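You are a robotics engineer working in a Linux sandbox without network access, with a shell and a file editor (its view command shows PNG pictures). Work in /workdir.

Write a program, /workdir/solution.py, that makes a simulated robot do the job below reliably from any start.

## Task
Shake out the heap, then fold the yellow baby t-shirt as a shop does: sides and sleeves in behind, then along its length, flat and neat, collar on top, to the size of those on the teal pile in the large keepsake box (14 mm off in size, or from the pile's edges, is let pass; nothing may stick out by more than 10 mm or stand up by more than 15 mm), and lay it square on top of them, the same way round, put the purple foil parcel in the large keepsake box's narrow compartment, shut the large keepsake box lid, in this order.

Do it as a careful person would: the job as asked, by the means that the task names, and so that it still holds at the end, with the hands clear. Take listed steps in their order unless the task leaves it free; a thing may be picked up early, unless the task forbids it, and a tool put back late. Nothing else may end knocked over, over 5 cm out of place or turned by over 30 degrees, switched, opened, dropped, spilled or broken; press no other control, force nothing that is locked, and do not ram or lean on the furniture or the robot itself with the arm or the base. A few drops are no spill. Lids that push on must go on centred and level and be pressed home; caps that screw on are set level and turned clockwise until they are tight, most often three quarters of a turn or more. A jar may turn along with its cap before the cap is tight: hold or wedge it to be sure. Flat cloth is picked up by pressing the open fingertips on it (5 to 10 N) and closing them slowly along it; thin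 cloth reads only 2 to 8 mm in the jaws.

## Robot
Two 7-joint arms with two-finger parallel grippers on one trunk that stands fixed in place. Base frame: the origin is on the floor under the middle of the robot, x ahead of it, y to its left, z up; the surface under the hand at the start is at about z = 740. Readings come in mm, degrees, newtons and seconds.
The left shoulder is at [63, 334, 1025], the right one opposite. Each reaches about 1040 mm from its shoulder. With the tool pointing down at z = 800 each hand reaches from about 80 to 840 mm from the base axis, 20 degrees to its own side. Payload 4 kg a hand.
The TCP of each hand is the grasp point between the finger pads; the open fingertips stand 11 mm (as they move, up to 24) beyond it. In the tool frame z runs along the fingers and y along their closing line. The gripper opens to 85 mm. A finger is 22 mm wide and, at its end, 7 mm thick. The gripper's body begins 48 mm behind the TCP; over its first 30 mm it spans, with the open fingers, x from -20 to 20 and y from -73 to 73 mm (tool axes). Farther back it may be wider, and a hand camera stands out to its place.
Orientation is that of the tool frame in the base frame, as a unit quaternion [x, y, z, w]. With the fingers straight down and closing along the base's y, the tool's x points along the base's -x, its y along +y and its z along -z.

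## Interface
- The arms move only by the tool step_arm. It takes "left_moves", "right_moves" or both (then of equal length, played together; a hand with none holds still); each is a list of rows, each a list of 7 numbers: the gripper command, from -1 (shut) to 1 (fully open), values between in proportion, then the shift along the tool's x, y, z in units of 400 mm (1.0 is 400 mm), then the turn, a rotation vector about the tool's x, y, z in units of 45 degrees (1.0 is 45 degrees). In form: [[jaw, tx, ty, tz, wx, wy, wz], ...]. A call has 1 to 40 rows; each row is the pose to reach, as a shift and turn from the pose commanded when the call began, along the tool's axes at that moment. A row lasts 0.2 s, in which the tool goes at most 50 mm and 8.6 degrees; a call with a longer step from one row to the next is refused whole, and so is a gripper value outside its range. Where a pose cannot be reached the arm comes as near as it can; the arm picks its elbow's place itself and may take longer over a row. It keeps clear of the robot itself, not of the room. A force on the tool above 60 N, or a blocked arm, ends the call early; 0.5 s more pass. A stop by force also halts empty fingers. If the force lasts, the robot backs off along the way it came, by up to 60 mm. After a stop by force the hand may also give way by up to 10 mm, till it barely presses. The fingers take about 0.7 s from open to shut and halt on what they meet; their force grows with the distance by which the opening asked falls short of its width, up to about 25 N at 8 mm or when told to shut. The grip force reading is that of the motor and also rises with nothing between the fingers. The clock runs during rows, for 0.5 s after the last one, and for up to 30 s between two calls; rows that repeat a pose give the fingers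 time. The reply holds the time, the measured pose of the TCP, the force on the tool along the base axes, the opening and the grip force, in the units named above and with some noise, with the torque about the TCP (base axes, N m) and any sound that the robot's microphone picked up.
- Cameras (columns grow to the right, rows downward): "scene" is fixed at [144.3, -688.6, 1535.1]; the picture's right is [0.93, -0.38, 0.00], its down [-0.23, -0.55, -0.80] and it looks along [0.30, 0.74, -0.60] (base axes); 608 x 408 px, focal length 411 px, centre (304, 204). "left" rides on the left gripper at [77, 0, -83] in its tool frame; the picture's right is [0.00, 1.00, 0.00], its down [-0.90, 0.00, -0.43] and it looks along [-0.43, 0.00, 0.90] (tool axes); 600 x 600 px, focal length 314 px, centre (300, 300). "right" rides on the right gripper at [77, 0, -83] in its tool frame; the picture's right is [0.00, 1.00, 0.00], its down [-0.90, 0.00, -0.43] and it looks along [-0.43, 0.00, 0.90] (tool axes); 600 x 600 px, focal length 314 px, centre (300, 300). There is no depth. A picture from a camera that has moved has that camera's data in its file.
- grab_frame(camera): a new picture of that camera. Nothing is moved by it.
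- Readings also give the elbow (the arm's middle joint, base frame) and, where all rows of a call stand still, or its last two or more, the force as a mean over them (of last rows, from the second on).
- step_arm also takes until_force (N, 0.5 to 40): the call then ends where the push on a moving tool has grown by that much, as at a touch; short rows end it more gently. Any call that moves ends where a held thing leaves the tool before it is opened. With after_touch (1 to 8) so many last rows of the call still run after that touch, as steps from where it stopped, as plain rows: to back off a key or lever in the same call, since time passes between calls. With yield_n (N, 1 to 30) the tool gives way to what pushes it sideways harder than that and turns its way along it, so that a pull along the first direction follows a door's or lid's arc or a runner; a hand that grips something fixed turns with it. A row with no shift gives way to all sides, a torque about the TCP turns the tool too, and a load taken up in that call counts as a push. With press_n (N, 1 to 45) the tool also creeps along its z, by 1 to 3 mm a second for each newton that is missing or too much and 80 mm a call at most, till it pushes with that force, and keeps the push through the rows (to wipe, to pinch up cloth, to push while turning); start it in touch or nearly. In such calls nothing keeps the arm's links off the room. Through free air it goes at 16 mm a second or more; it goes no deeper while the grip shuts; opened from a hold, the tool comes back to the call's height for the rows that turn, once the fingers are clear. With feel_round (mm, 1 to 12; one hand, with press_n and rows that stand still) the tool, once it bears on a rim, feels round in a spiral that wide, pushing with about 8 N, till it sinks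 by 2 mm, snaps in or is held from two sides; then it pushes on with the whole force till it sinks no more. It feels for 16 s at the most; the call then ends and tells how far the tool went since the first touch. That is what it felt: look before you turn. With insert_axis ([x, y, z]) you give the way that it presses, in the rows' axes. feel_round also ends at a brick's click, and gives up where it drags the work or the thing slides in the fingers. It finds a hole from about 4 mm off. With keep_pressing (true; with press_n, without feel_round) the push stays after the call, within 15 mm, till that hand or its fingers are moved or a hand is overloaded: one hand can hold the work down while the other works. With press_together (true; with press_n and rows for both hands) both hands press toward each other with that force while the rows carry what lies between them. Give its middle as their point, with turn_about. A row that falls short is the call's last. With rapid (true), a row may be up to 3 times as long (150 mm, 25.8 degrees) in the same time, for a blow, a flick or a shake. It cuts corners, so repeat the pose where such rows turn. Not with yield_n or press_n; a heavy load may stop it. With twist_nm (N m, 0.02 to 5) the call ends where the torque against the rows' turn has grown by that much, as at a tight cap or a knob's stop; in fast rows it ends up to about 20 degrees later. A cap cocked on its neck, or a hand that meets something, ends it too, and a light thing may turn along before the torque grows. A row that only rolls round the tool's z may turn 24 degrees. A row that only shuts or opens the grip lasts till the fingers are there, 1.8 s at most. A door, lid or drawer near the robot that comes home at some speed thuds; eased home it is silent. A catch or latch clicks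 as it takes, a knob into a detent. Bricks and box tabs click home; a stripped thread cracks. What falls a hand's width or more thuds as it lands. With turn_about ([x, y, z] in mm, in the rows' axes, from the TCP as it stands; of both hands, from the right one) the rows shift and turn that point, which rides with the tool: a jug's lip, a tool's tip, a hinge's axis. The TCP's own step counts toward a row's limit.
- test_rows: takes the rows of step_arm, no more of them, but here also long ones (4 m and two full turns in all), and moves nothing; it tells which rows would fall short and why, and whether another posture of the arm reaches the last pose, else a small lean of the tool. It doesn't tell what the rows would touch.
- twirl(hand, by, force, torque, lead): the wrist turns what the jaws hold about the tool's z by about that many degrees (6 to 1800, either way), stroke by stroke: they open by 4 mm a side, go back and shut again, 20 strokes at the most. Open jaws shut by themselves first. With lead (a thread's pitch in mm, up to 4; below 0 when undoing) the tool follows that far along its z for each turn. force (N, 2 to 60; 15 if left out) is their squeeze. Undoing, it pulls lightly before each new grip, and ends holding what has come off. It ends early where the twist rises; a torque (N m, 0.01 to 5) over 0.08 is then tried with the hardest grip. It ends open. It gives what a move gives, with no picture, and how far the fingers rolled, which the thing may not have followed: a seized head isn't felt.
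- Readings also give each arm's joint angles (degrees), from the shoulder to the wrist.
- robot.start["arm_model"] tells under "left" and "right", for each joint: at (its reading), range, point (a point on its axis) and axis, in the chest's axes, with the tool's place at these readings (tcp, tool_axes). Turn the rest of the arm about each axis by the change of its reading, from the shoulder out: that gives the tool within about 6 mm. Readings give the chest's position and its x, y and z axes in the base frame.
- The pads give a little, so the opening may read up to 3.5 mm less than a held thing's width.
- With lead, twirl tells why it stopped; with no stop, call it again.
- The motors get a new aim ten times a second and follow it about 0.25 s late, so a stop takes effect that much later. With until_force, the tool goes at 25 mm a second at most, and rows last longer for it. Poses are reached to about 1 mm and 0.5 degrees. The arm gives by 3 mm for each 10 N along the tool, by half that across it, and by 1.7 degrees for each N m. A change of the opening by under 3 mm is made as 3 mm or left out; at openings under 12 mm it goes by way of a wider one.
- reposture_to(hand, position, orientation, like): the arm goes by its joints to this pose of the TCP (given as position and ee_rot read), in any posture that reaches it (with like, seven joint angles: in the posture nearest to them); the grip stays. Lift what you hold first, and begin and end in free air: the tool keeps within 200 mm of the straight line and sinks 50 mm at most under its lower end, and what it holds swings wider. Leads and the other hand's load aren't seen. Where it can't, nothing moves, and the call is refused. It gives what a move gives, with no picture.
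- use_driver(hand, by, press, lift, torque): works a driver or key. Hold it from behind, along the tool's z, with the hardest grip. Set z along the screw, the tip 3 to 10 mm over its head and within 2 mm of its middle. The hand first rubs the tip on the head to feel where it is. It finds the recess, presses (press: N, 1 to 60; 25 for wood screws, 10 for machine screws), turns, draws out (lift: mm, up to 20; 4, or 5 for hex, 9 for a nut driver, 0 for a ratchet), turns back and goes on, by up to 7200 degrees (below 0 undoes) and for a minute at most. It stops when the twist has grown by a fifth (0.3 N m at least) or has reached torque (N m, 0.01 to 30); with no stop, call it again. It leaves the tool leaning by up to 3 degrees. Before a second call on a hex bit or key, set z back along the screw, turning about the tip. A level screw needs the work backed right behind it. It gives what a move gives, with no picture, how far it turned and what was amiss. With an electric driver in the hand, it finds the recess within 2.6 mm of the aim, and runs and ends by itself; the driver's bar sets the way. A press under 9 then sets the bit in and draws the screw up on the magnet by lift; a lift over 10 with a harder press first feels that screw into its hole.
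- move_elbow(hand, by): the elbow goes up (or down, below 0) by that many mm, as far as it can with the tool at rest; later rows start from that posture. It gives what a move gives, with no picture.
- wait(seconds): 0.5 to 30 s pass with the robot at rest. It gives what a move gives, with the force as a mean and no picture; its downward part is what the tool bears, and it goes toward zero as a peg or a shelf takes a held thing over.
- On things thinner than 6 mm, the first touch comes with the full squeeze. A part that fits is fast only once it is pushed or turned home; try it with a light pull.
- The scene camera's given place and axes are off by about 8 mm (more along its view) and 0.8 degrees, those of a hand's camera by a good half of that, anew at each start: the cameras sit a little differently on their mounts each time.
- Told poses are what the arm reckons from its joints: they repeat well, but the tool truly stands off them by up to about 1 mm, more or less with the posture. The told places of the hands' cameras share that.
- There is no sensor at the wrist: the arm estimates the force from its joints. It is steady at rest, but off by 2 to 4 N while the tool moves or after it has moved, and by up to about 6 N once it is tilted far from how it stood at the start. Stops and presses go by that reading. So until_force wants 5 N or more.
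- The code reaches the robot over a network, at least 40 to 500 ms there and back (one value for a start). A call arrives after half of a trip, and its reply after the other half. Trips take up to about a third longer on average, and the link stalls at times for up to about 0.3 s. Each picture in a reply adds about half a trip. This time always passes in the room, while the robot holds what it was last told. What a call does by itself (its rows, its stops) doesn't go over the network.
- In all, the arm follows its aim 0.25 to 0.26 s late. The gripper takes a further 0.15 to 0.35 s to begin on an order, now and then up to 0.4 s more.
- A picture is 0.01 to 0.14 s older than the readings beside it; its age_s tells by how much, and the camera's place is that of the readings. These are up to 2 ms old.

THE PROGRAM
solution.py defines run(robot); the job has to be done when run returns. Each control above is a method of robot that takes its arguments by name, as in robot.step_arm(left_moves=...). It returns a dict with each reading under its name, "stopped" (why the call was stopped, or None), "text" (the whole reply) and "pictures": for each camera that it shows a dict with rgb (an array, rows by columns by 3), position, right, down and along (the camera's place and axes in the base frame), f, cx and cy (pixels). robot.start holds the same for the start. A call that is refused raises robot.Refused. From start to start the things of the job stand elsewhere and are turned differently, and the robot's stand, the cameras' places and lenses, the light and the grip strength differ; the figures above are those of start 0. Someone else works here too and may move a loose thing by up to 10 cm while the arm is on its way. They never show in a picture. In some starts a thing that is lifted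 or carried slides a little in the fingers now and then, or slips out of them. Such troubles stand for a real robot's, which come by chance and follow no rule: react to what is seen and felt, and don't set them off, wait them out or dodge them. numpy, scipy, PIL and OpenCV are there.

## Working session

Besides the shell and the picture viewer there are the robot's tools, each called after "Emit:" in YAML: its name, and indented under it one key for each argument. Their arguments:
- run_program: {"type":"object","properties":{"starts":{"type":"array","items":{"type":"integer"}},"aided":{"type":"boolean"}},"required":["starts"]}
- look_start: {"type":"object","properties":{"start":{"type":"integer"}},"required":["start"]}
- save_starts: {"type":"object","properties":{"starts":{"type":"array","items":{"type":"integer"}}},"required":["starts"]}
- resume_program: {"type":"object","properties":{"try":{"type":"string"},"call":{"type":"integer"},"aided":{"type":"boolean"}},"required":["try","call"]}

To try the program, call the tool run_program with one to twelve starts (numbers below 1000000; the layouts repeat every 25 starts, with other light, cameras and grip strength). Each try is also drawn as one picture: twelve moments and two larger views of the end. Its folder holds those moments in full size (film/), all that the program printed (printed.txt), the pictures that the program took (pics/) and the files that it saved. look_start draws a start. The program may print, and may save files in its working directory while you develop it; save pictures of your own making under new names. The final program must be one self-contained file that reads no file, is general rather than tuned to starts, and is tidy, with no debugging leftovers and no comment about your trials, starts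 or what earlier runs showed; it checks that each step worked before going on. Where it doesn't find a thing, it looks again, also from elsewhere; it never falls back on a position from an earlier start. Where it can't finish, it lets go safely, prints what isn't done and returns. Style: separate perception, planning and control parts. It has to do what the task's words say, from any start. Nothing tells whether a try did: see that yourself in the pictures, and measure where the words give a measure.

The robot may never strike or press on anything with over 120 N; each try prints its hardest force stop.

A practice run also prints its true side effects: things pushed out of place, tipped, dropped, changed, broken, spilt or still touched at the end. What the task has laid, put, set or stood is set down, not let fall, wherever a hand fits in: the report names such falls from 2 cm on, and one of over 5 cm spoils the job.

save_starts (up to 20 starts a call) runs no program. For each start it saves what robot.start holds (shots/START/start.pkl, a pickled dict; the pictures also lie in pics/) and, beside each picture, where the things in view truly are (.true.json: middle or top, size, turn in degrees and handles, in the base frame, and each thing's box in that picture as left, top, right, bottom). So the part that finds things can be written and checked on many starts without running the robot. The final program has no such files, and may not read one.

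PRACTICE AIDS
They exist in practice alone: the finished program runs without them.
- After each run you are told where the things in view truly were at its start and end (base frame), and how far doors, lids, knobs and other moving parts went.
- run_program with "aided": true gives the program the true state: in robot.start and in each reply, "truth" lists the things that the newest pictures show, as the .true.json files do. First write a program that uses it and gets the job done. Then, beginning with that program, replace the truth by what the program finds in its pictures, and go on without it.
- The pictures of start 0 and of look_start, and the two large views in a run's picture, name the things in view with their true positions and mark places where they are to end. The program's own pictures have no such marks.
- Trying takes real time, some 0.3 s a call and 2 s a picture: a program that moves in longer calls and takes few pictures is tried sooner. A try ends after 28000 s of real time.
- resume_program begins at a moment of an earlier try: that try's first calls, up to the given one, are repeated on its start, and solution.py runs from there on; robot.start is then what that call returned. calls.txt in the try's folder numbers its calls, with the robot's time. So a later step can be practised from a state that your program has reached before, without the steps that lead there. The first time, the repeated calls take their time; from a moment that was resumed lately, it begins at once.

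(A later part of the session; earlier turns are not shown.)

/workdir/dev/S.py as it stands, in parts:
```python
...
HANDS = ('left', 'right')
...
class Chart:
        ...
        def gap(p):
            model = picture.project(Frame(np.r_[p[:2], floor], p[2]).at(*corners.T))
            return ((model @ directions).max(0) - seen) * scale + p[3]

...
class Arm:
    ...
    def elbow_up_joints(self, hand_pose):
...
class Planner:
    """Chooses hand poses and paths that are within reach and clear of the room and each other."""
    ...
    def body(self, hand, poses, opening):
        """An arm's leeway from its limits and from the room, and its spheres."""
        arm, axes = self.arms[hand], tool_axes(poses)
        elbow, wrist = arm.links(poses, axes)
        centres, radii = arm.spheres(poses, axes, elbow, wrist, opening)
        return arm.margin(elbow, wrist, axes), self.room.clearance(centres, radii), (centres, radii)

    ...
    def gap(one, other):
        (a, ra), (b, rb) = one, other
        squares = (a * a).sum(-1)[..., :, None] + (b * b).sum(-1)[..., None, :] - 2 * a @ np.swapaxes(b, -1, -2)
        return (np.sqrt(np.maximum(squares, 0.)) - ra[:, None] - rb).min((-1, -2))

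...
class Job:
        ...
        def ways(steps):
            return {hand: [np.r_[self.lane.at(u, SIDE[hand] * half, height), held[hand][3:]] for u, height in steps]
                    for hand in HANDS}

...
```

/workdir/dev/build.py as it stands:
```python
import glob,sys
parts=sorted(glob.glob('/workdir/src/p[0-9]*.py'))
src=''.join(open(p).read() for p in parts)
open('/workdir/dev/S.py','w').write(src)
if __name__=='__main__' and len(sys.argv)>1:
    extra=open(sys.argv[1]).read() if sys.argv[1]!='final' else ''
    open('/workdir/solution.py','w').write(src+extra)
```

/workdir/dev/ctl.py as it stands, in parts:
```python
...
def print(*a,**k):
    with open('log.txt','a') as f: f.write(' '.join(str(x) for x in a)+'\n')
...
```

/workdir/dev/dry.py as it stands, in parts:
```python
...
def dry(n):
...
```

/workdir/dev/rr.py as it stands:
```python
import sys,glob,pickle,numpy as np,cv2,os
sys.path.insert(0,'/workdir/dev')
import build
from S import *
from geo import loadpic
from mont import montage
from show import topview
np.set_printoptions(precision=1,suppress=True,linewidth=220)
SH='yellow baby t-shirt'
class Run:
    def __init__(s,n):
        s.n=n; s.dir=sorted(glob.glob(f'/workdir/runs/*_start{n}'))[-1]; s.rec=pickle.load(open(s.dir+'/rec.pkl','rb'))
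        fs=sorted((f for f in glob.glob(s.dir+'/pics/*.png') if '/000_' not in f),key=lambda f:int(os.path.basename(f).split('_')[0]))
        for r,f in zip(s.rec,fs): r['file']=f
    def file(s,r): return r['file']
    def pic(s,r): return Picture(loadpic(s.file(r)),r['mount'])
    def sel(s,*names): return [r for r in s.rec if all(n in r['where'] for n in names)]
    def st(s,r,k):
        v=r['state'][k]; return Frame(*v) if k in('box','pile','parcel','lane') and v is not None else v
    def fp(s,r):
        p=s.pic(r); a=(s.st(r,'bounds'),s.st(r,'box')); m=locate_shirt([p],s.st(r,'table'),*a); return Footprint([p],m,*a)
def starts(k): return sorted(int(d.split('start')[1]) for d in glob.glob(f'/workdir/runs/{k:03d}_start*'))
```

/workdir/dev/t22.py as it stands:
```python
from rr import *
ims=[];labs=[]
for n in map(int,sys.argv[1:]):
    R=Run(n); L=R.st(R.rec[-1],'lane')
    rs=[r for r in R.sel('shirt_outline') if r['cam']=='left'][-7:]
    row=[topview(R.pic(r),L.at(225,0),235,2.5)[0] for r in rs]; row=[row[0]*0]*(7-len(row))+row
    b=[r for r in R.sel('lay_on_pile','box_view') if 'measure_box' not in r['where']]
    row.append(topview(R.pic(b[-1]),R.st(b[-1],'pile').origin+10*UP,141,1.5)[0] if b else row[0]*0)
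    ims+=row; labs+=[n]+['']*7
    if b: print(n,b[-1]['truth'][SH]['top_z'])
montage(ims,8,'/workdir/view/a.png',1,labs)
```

View /workdir/view/a.png

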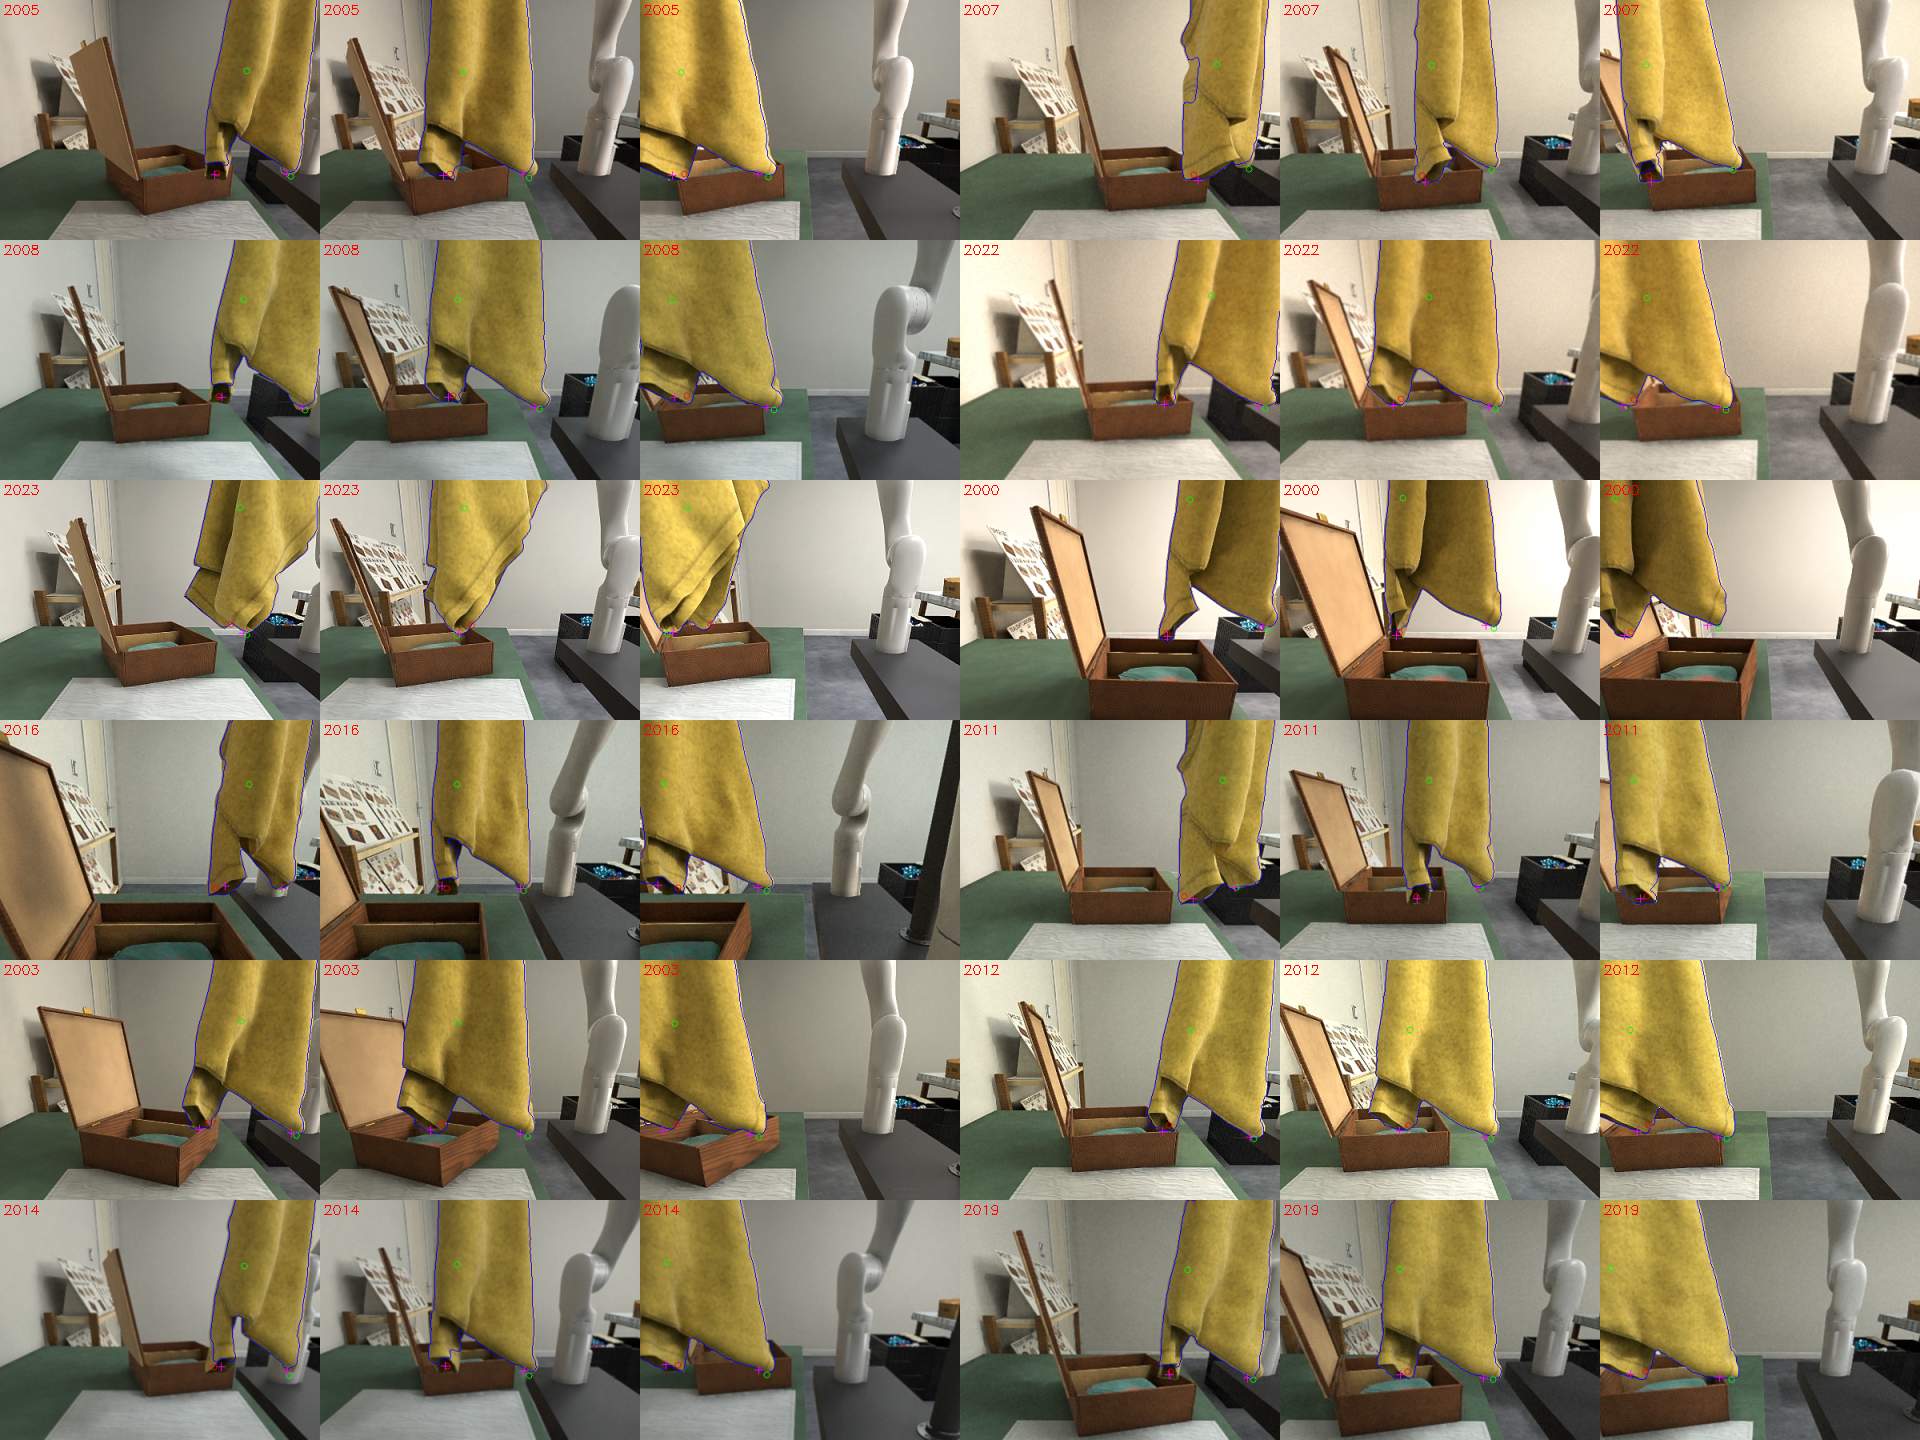

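```bash
cd /workdir/dev; L=$(grep -l "lay_on_pile<stack_shirt step" ../runs/011_*/log.txt | sed -E 's/.*start([0-9]+).*/\1/'); echo $L; python3 t22.py $L 2>&1 | tail -6 && cp ../view/a.png ../view/b.png
```

```text
2007 2008 2011 2012 2023
2007 829.0
2008 822.0
2011 821.0
2012 822.0
2023 829.0
```

View /workdir/view/b.png

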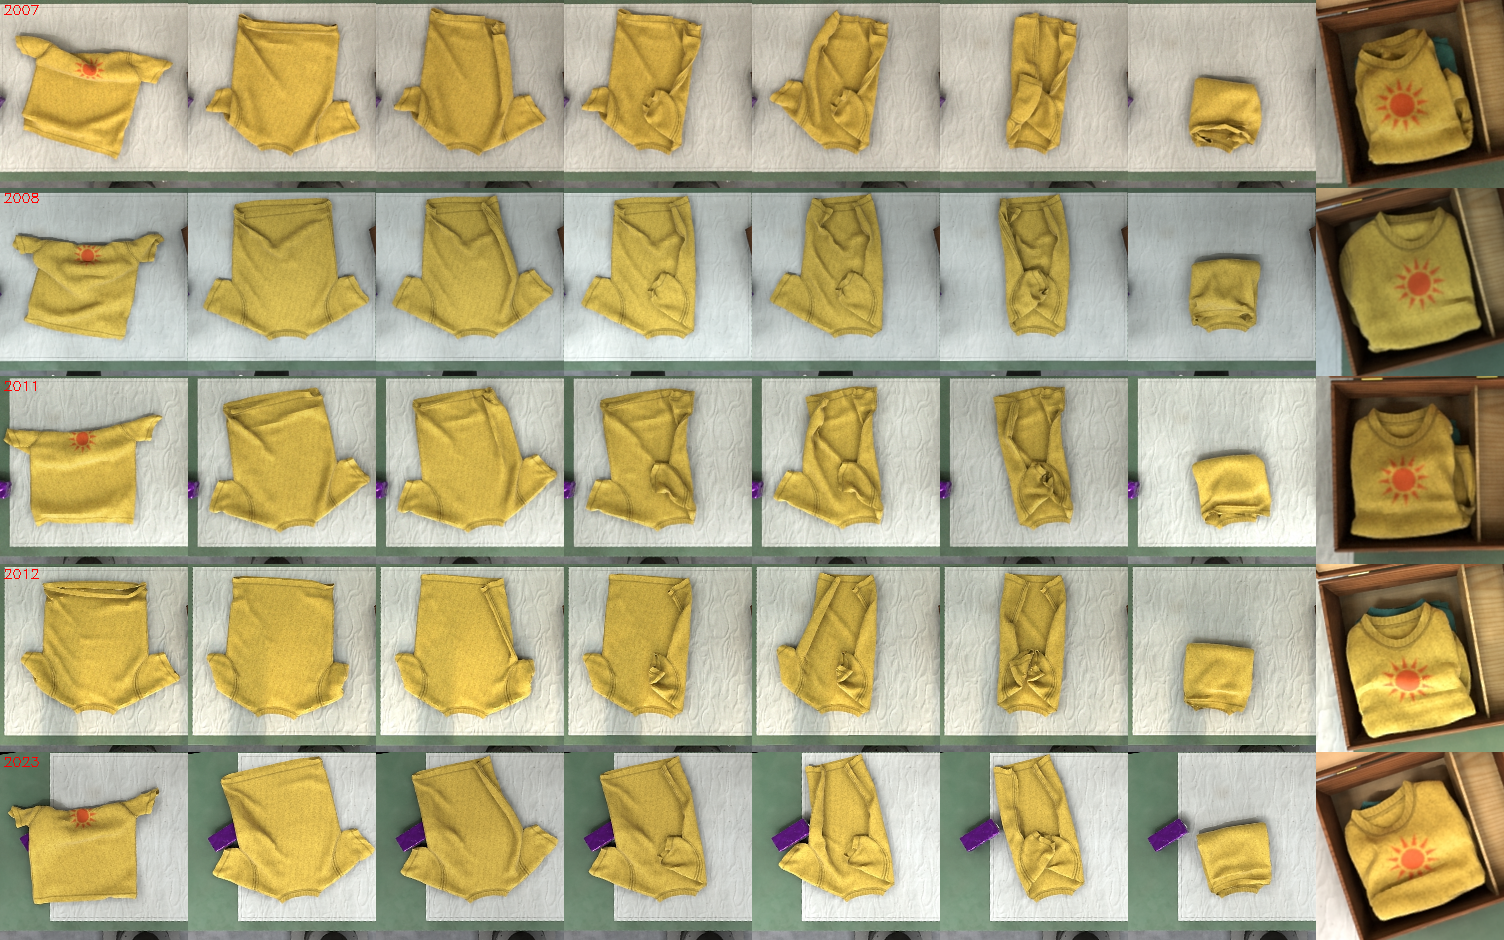

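```bash
cd /workdir/dev; ls -t *.py | head -70 | tr '\n' ' '; echo; ls -d ../runs/* | sed -E 's/.*\/([0-9]+)_.*/\1/' | uniq -c | tr '\n' ' '; ls ../runs/007_start* -d | head -1 | xargs ls; for f in $(ls -tr x*.py exp*.py 2>/dev/null); do echo "== $f $(wc -l < $f)"; done
```

```text
S.py t26.py e3.py t25.py dry.py e2.py t24.py e1.py t21.py ed.py clr.py t23.py t22.py rr.py lg.py v.py tail.py build.py t20.py t17.py t16.py show.py t12e.py t15.py t14.py t13.py t12.py t11.py t10.py t9.py t8.py t7.py t6.py sv.py exp010.py looks.py exp007.py fake.py exp006.py lastpics.py exp005.py ctl.py t5.py t4.py t3.py kin.py t2.py t1.py geo.py mont.py summ.py 
      1 003       4 004      12 005      12 006      12 007       1 008       1 009      12 010      12 011 calls.txt
film
film.png
log.txt
pics
printed.txt
solution.py
== exp005.py 42
== exp006.py 56
== exp007.py 126
== exp010.py 23
```

```bash
cd /workdir/dev; grep -n -i "lean\|variant\|V=\|V\[" exp007.py | cut -c1-240 | head -40; echo; cat exp010.py | cut -c1-240 | head -24; for f in t6 t7 t8 t9 t10 t11 t12 t13 t14 t15 sv; do echo "$f: $(grep -c '' $f.py) $(grep -i -m1 'height\|stereo\|sweep' $f.py | cut -c1-120)"; done
```

```text
13:    u,v=hdir(hy),hdir(hy+90)
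62:def side(F,h,which,psi,lean=0,ld=0):
64:    return P(F.p(s,t),F.a+psi,lean,F.a+ld),P(F.p(s,g*2*W-t+g*6),F.a+psi,lean,F.a+ld)
69:    A=Arms(robot); V=startno()//25-13

import sys,os; sys.path.insert(0,'/workdir/dev')
from ctl import *
def run(robot):
    A=Arms(robot); T={}; rec=[]
    def pic(c,tag):
        A.pic(c); r=A.lastpic
        for t in r.get('truth',[]): T.setdefault(t['name'],t)
        rec.append(dict(tag=tag,cam=c,reply={k:v for k,v in r.items() if k!='pictures'},pic=r['pictures'][c]))
    for t in robot.start['truth']: T.setdefault(t['name'],t)
    A.repost('right',P([400,-400,1230],0,12,0)); A.repost('left',P([400,330,1230],0,12,0))
    pic('right','A'); pic('left','A'); pic('scene','A')
    A.go({'right':[P([450,-400,1150],-80,10,0)],'left':[P([450,330,1150],80,10,0)]},speed=48)
    pic('right','B'); pic('left','B')
    A.go({'right':[P([450,-300,1150],80,10,0)],'left':[P([450,200,1150],-80,10,0)]},speed=48)
    pic('right','C'); pic('left','C')
    n=T["large keepsake box's narrow compartment"]; a=n['yaw']+90; c=np.array(n['top'])+101*hdir(a+90); c[2]=1080
    p=np.array(T['purple foil parcel']['centre'])
    A.travel({'right':[P(c-40*hdir(a),a,15,a)],'left':[P([p[0],p[1],930],azim(p-[63,334,0]),10,azim(p-[63,334,0]))]})
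    pic('right','box'); pic('left','parcel'); pic('scene','B')
    h=np.array(T['yellow baby t-shirt']['centre'])
    A.go({'right':[P([h[0]-60,h[1],1100],0,10,0),P([h[0]-10,h[1],960],0,5,0)]},speed=48); pic('right','heap')
    A.go({'right':[P([h[0]-10,h[1],960],60,5,0)]},speed=48); pic('right','heap2')
    pickle.dump(dict(rec=rec,T=T,start=robot.start),open('survey.pkl','wb'))
t6: 10 
t7: 9 
t8: 18 
t9: 15 
t10: 20 # divider height from two oblique views
t11: 30 
t12: 15 
t13: 11 
t14: 13 
t15: 46 
sv: 8 
```

```bash
cd /workdir/dev; sed -n 30,112p exp007.py | cut -c1-230; ls ../view | head -30
```

```text
    A.play({h:[(A.x[h],45)] for h in HANDS})
def second(A,t,turn,inset):
    o=np.array(t['own_corners'])[:2]; o=o[np.argsort(-o[:,1])]; o[:,2]=741
    ac=hdir(azim(o[0]-o[1])); a=azim(ac)-90; out=-hdir(a)
    G={'left':P(o[0]+out*inset-ac*3,a-90),'right':P(o[1]+out*inset+ac*3,a+90)}
    A.go({h:[up(G[h],60)] for h in HANDS},w=36,speed=48)
    A.pinch(G,w=36,steps=(24,14,0)); A.pic('left')
    D=np.linalg.norm(G['left'][:3]-G['right'][:3]); print('D',D)
    def both(way,**k): A.go({h:[P([x,YC+SG[h]*D/2,z],G[h][3]-a,l,0) for x,z,l in way] for h in HANDS},**k)
    both([(E+130,900,0),(E+100,1130,10)]); shake(A)
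    if turn: both([(E-30,1100,0),(E-30,950,0),(E+80,830,0),(E+320,775,0),(E+385,755,0),(E+400,746,0)])
    else: both([(E+460,1130,50),(E+450,1060,45),(E+150,800,10),(E+70,760,0),(E+50,746,0)])
    A.play({h:[(A.x[h],36)] for h in HANDS})
class Frame:
    def __init__(s,t):
        o=np.array(t['own_corners']); n=np.array(t['neck']); m=o[:2].mean(0)
        s.S=hdir(azim(m-n)); s.a=azim(s.S); s.o=n-12*s.S; s.o[2]=741
        if s.S[0]<0: s.a=wrap(s.a+180)
        s.T=hdir(s.a+90)
        c=np.array([s.st(p) for p in o]); s.hem=dict(zip(HANDS,c[:2][np.argsort(-c[:2,1])])); s.sl=dict(zip(HANDS,c[2:][np.argsort(-c[2:,1])]))
        print('frame',s.o,s.a,s.hem,s.sl)
    def st(s,p): return np.array([(p-s.o)@s.S,(p-s.o)@s.T])
    def p(s,a,b,z=0): return s.o+a*s.S+b*s.T+[0,0,z]
def arc(a,b,hf,z1):
    d=np.linalg.norm((b-a)[:2]); return [a+(b-a)*f+np.array([0,0,zz,0,0,0]) for f,zz in((.08,.22*d*hf),(.3,.42*d*hf),(.55,.46*d*hf),(.85,.25*d*hf+z1),(1,z1))]
def flip(A,moves,hf=1.,z1=7,w=32,speed=25):
    A.travel({h:[up(A.x[h],max(0,800-A.x[h][2])),up(a,60)] for h,(a,b) in moves.items()},w=w,speed=48)
    A.pinch({h:a for h,(a,b) in moves.items()},w=w,steps=(w*.65,14,0))
    A.go({h:arc(a,b,hf,z1) for h,(a,b) in moves.items()},speed=speed)
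    A.play({h:[(A.x[h],26)] for h in moves})
    A.go({h:[at(A.x[h],A.x[h][:3]+12*hdir(azim(b-a))+[0,0,3]),at(A.x[h],A.x[h][:3]+20*hdir(azim(b-a))+[0,0,60])] for h,(a,b) in moves.items()},speed=30)
W=77
def side(F,h,which,psi,lean=0,ld=0):
    g=SG[h]; s,t=(F.sl[h]+[14,-4*g]) if which=='sl' else (F.hem[h]+[-4,5*g])
    return P(F.p(s,t),F.a+psi,lean,F.a+ld),P(F.p(s,g*2*W-t+g*6),F.a+psi,lean,F.a+ld)
def away(A,h): A.go({h:[P([E+120,YC+SG[h]*300,950],0)]},speed=48)
def inbox(A):
    c=np.array([546,-295,784.]); return c,hdir(11),hdir(101),11
def run(robot):
    A=Arms(robot); V=startno()//25-13
    first(A); t=look(A,'lay1')
    second(A,t,V<8,[4,8][V%2]); t=look(A,'lay2'); F=Frame(t)
    c,U,Vv,ba=inbox(A)
    if V<8:
        if V<2:
            away(A,'left'); flip(A,{'right':side(F,'right','sl',0)}); A.pic('scene'); away(A,'right')
            flip(A,{'left':side(F,'left','sl',0)}); t=look(A,'sleeves'); F.hem=Frame(t).hem
            flip(A,{h:side(F,h,'hem',0,20,-20*SG[h]*0) for h in ['left']}); away(A,'left'); flip(A,{h:side(F,h,'hem',0,20,0) for h in ['right']})
        elif V<4:
            away(A,'left'); flip(A,{'right':side(F,'right','hem',0,20,0)}); A.pic('scene'); flip(A,{'right':side(F,'right','sl',0)}); look(A,'right')
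            flip(A,{'left':side(F,'left','hem',0,20,0)}); flip(A,{'left':side(F,'left','sl',0)})
        else:
            flip(A,{'right':side(F,'right','sl',90,40,90),'left':side(F,'right','hem',0,10,0)},hf=[1,.7][V%2]); look(A,'right')
            flip(A,{'right':side(F,'left','sl',90,35,90),'left':side(F,'left','hem',0)},hf=[1,.7][V%2])
        t=look(A,'sides'); L=np.mean([F.hem[h][0] for h in HANDS])+13
        def pair(s,tt,z=0,ln=20): return {h:P(F.p(s,SG[h]*tt,z),F.a-90*SG[h],ln,F.a-90*SG[h]) for h in HANDS}
        def pairo(s,tt,z=0,ln=20): return {h:P(F.p(s,SG[h]*tt,z),F.a+90*SG[h],ln,F.a-90*SG[h]) for h in HANDS}
        def pair(s,tt,z=0,ln=20): return {h:P(F.p(s,SG[h]*tt,z),F.a-90*SG[h],ln,F.a-90*SG[h]) for h in HANDS}
        if V<6:
            a,b=pair(L-8,62,1,25),pair(20,62,0,25)
            flip(A,{h:(a[h],b[h]) for h in HANDS},hf=.9,z1=10,speed=35)
        else:
            a,b=pair(20,62,0,25),pair(L-28,62,0,25)
            flip(A,{h:(a[h],b[h]) for h in HANDS},hf=.9,z1=10,speed=35,w=40)
        t=look(A,'half')
        s0={0:20,1:16,2:L/2-10,3:L/2-6,4:24,5:14,6:L-30,7:L-24}[V]; G=pair(s0,62,3,25)
        A.go({h:[up(G[h],70)] for h in HANDS},w=44,speed=48); A.pinch(G,w=44,steps=(30,18,0)); A.pic('left')
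        def bx(u,z,ln=0): return {h:P(c+u*U+SG[h]*62*Vv+[0,0,z],ba-90*SG[h],25,ba-90*SG[h])+np.r_[0,0,0,0,ln*U[:2]] for h in HANDS}
        mid=F.p(L/4 if V<6 else L*3/4,0)
        lift=[{h:at(G[h],G[h][:3]+(mid-F.p(s0,0))*f+[0,0,z]) for h in HANDS} for f,z in((.2,50),(1,170),(1,280))]
        if V in(2,3): way=lift+[bx(40,240,20),bx(75,190,25),bx(65,160,25),bx(-10,100,20),bx(-60,45,20),bx(-76,20,20)]
        else: way=lift+[bx(-80,240,10),bx(-80,160,10),bx(0,100,15),bx(50,45,20),bx(66,20,20)]
        A.go({h:[w[h] for w in way] for h in HANDS},speed=35); A.pic('scene')
    else:
        def under(h,ps,ds,hh):
            g=SG[h]; G={k:P(F.p(ps[k][0],g*W),F.a+ps[k][1],ps[k][2],F.a+ps[k][1]) for k in HANDS}
            A.go({k:[up(G[k],60)] for k in HANDS},w=30,speed=48); A.pinch(G,w=30,steps=(20,14,0))
            way=[(-10,30),(-30,hh*.8),(-30,hh),(ds*.5,hh*.5),(ds-15,25),(ds,6)]
            A.go({k:[at(G[k],G[k][:3]+g*F.T*d+[0,0,z]) for d,z in way] for k in HANDS},speed=30)
            A.play({k:[(A.x[k],24)] for k in HANDS})
            A.go({k:[at(A.x[k],A.x[k][:3]+g*F.T*14+[0,0,2]),at(A.x[k],A.x[k][:3]+g*F.T*20+[0,0,50])] for k in HANDS})
        L=np.mean([F.hem[h][0] for h in HANDS])+13
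        sa=[36,46][V%2]; hh=[140,110][V//2%2]
a.png
b.png
c.png
mount1000.pkl
mount1001.pkl
mount1002.pkl
mount1003.pkl
mount1004.pkl
mount1005.pkl
mount1006.pkl
mount1007.pkl
mount1008.pkl
mount1009.pkl
mount1010.pkl
mount1011.pkl
```

```bash
cd /workdir/dev; cat > t27.py <<'E'
from dry import *
import dry
old=Planner.ease
def ease(s,ways,slack,op,lowest=-np.inf):
    r=old(s,ways,slack,op,lowest)
    if sys._getframe(1).f_code.co_name=='carry' and sys._getframe(2).f_code.co_name==sys.argv[1]:
        print('short',r[1])
        for k in range(ways.shape[1]):
            b=[s.body(h,r[0][i,k],op[h]) for i,h in enumerate(HANDS)]
            print(r[0][0,k],r[0][1,k],np.array([*b[0][:2],*b[1][:2],s.gap(b[0][2],b[1][2])]))
    return r
Planner.ease=ease
ol=S.plan_lid
def pl(p,b):
    h,w=ol(p,b); print(h)
    for x in w[::3]: print(x,np.array(p.arms[h].elbow_up_joints(x)),np.array(p.body(h,x,44.)[:2]))
    return h,w
if sys.argv[1]=='lid': S.plan_lid=pl; dry.STEPS=['survey','shut_lid']
for n in sys.argv[2:]: dry.dry(int(n))
E
python3 t27.py lay_on_pile 8 | cut -c1-200; python3 t27.py lid 5 14| cut -c1-200
```

```text
short 21.59662367377865
[468.   9. 740.  98.   0.   0.] [ 485. -114.  740.  -82.    0.    0.] [ 70.  50. 125.  50.  30.]
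[452.   7. 793.  98.   0.   0.] [ 469. -116.  793.  -82.    0.   -0.] [ 68. 103. 124.  99.  30.]
[389.  -2. 913.  98.  -0.  -0.] [ 406. -125.  913.  -82.    0.    0.] [ 56. 223. 118. 196.  32.]
[ 389.   -2. 1023.   97.   -6.    3.] [ 406. -125. 1023.  -82.    0.    1.] [ 61. 312. 120. 223.  19.]
[ 512. -332. 1024.  102.   32.  -10.] [ 542. -452. 1024.  -76.   19.    4.] [  5. 141. 183. 139.  77.]
[ 566. -318.  974.  103.   36.   -7.] [ 596. -439.  974.  -76.   24.    6.] [  3.  77. 222.  76.  72.]
[ 556. -321.  944.  103.   34.   -5.] [ 586. -441.  944.  -76.   24.    6.] [  3.  81. 206.  79.  68.]
[ 483. -339.  884.  102.   25.   -4.] [ 513. -459.  884.  -76.   19.    5.] [  1.  71. 149.  89.  60.]
[ 435. -351.  829.  105.   27.   -4.] [ 465. -471.  829.  -76.   19.    5.] [-7. 30. 94. 37. 63.]
[ 427. -353.  804.  106.   26.   -5.] [ 457. -473.  804.  -76.   13.    3.] [ -3.  10. 106.  19.  64.]
8 lane [256. -83. 740.] 8.0 boxleft -293 yaw 14 parcel [247. 275.] calls 62 t 184 cpu 10 drift 17 FAIL there is no free way for the hands @ stack_shirt>lay_on_pile>carry
right
[ 579.   55. 1059.  151.   62.  -43.] [66. 53.  0. 62. 72. 94. 68.] [ 70. 255.]
[ 577.  -18. 1048.  134.   67.  -51.] [64. 52.  0. 78. 78. 95. 40.] [ 66. 228.]
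[ 488.  -63. 1021.  102.   65.  -65.] [ 70.  56.   0.  87.  71. 106.   2.] [ 32. 196.]
[420. -98. 952.  68.  56. -75.] [ 73.  64.   0.  89.  59. 109. -35.] [ 24. 137.]
[ 386. -115.  856.   38.   47.  -76.] [ 74.  73.   0.  86.  50. 104. -68.] [39. 68.]
5 lane [295. 157. 740.] 16.0 boxleft -53 yaw 27 parcel [253. 269.] calls 18 t 51 cpu 4 drift 7 
right
[ 592. -420. 1115.  -75.    2.    5.] [-13.  32.   0.  46.  -6. 102. -63.] [ 46. 423.]
[ 528. -432. 1048.  -75.   15.   13.] [-25.  15.   0.  87. -19.  70. -44.] [140. 344.]
[ 433. -459. 1020.  -71.   34.   25.] [-54.   8.   0. 115. -47.  67.   7.] [144. 292.]
[ 360. -480.  951.  -64.   51.   39.] [-80.  31.   0. 126. -55.  76.  58.] [ 85. 197.]
[ 324. -491.  856.  -51.   64.   56.] [ -89.   65.    0. -244.  -50.   84.   88.] [98. 75.]
14 lane [205.  -4. 740.] 8.0 boxleft -214 yaw 16 parcel [255. 249.] calls 18 t 52 cpu 4 drift 65 
```

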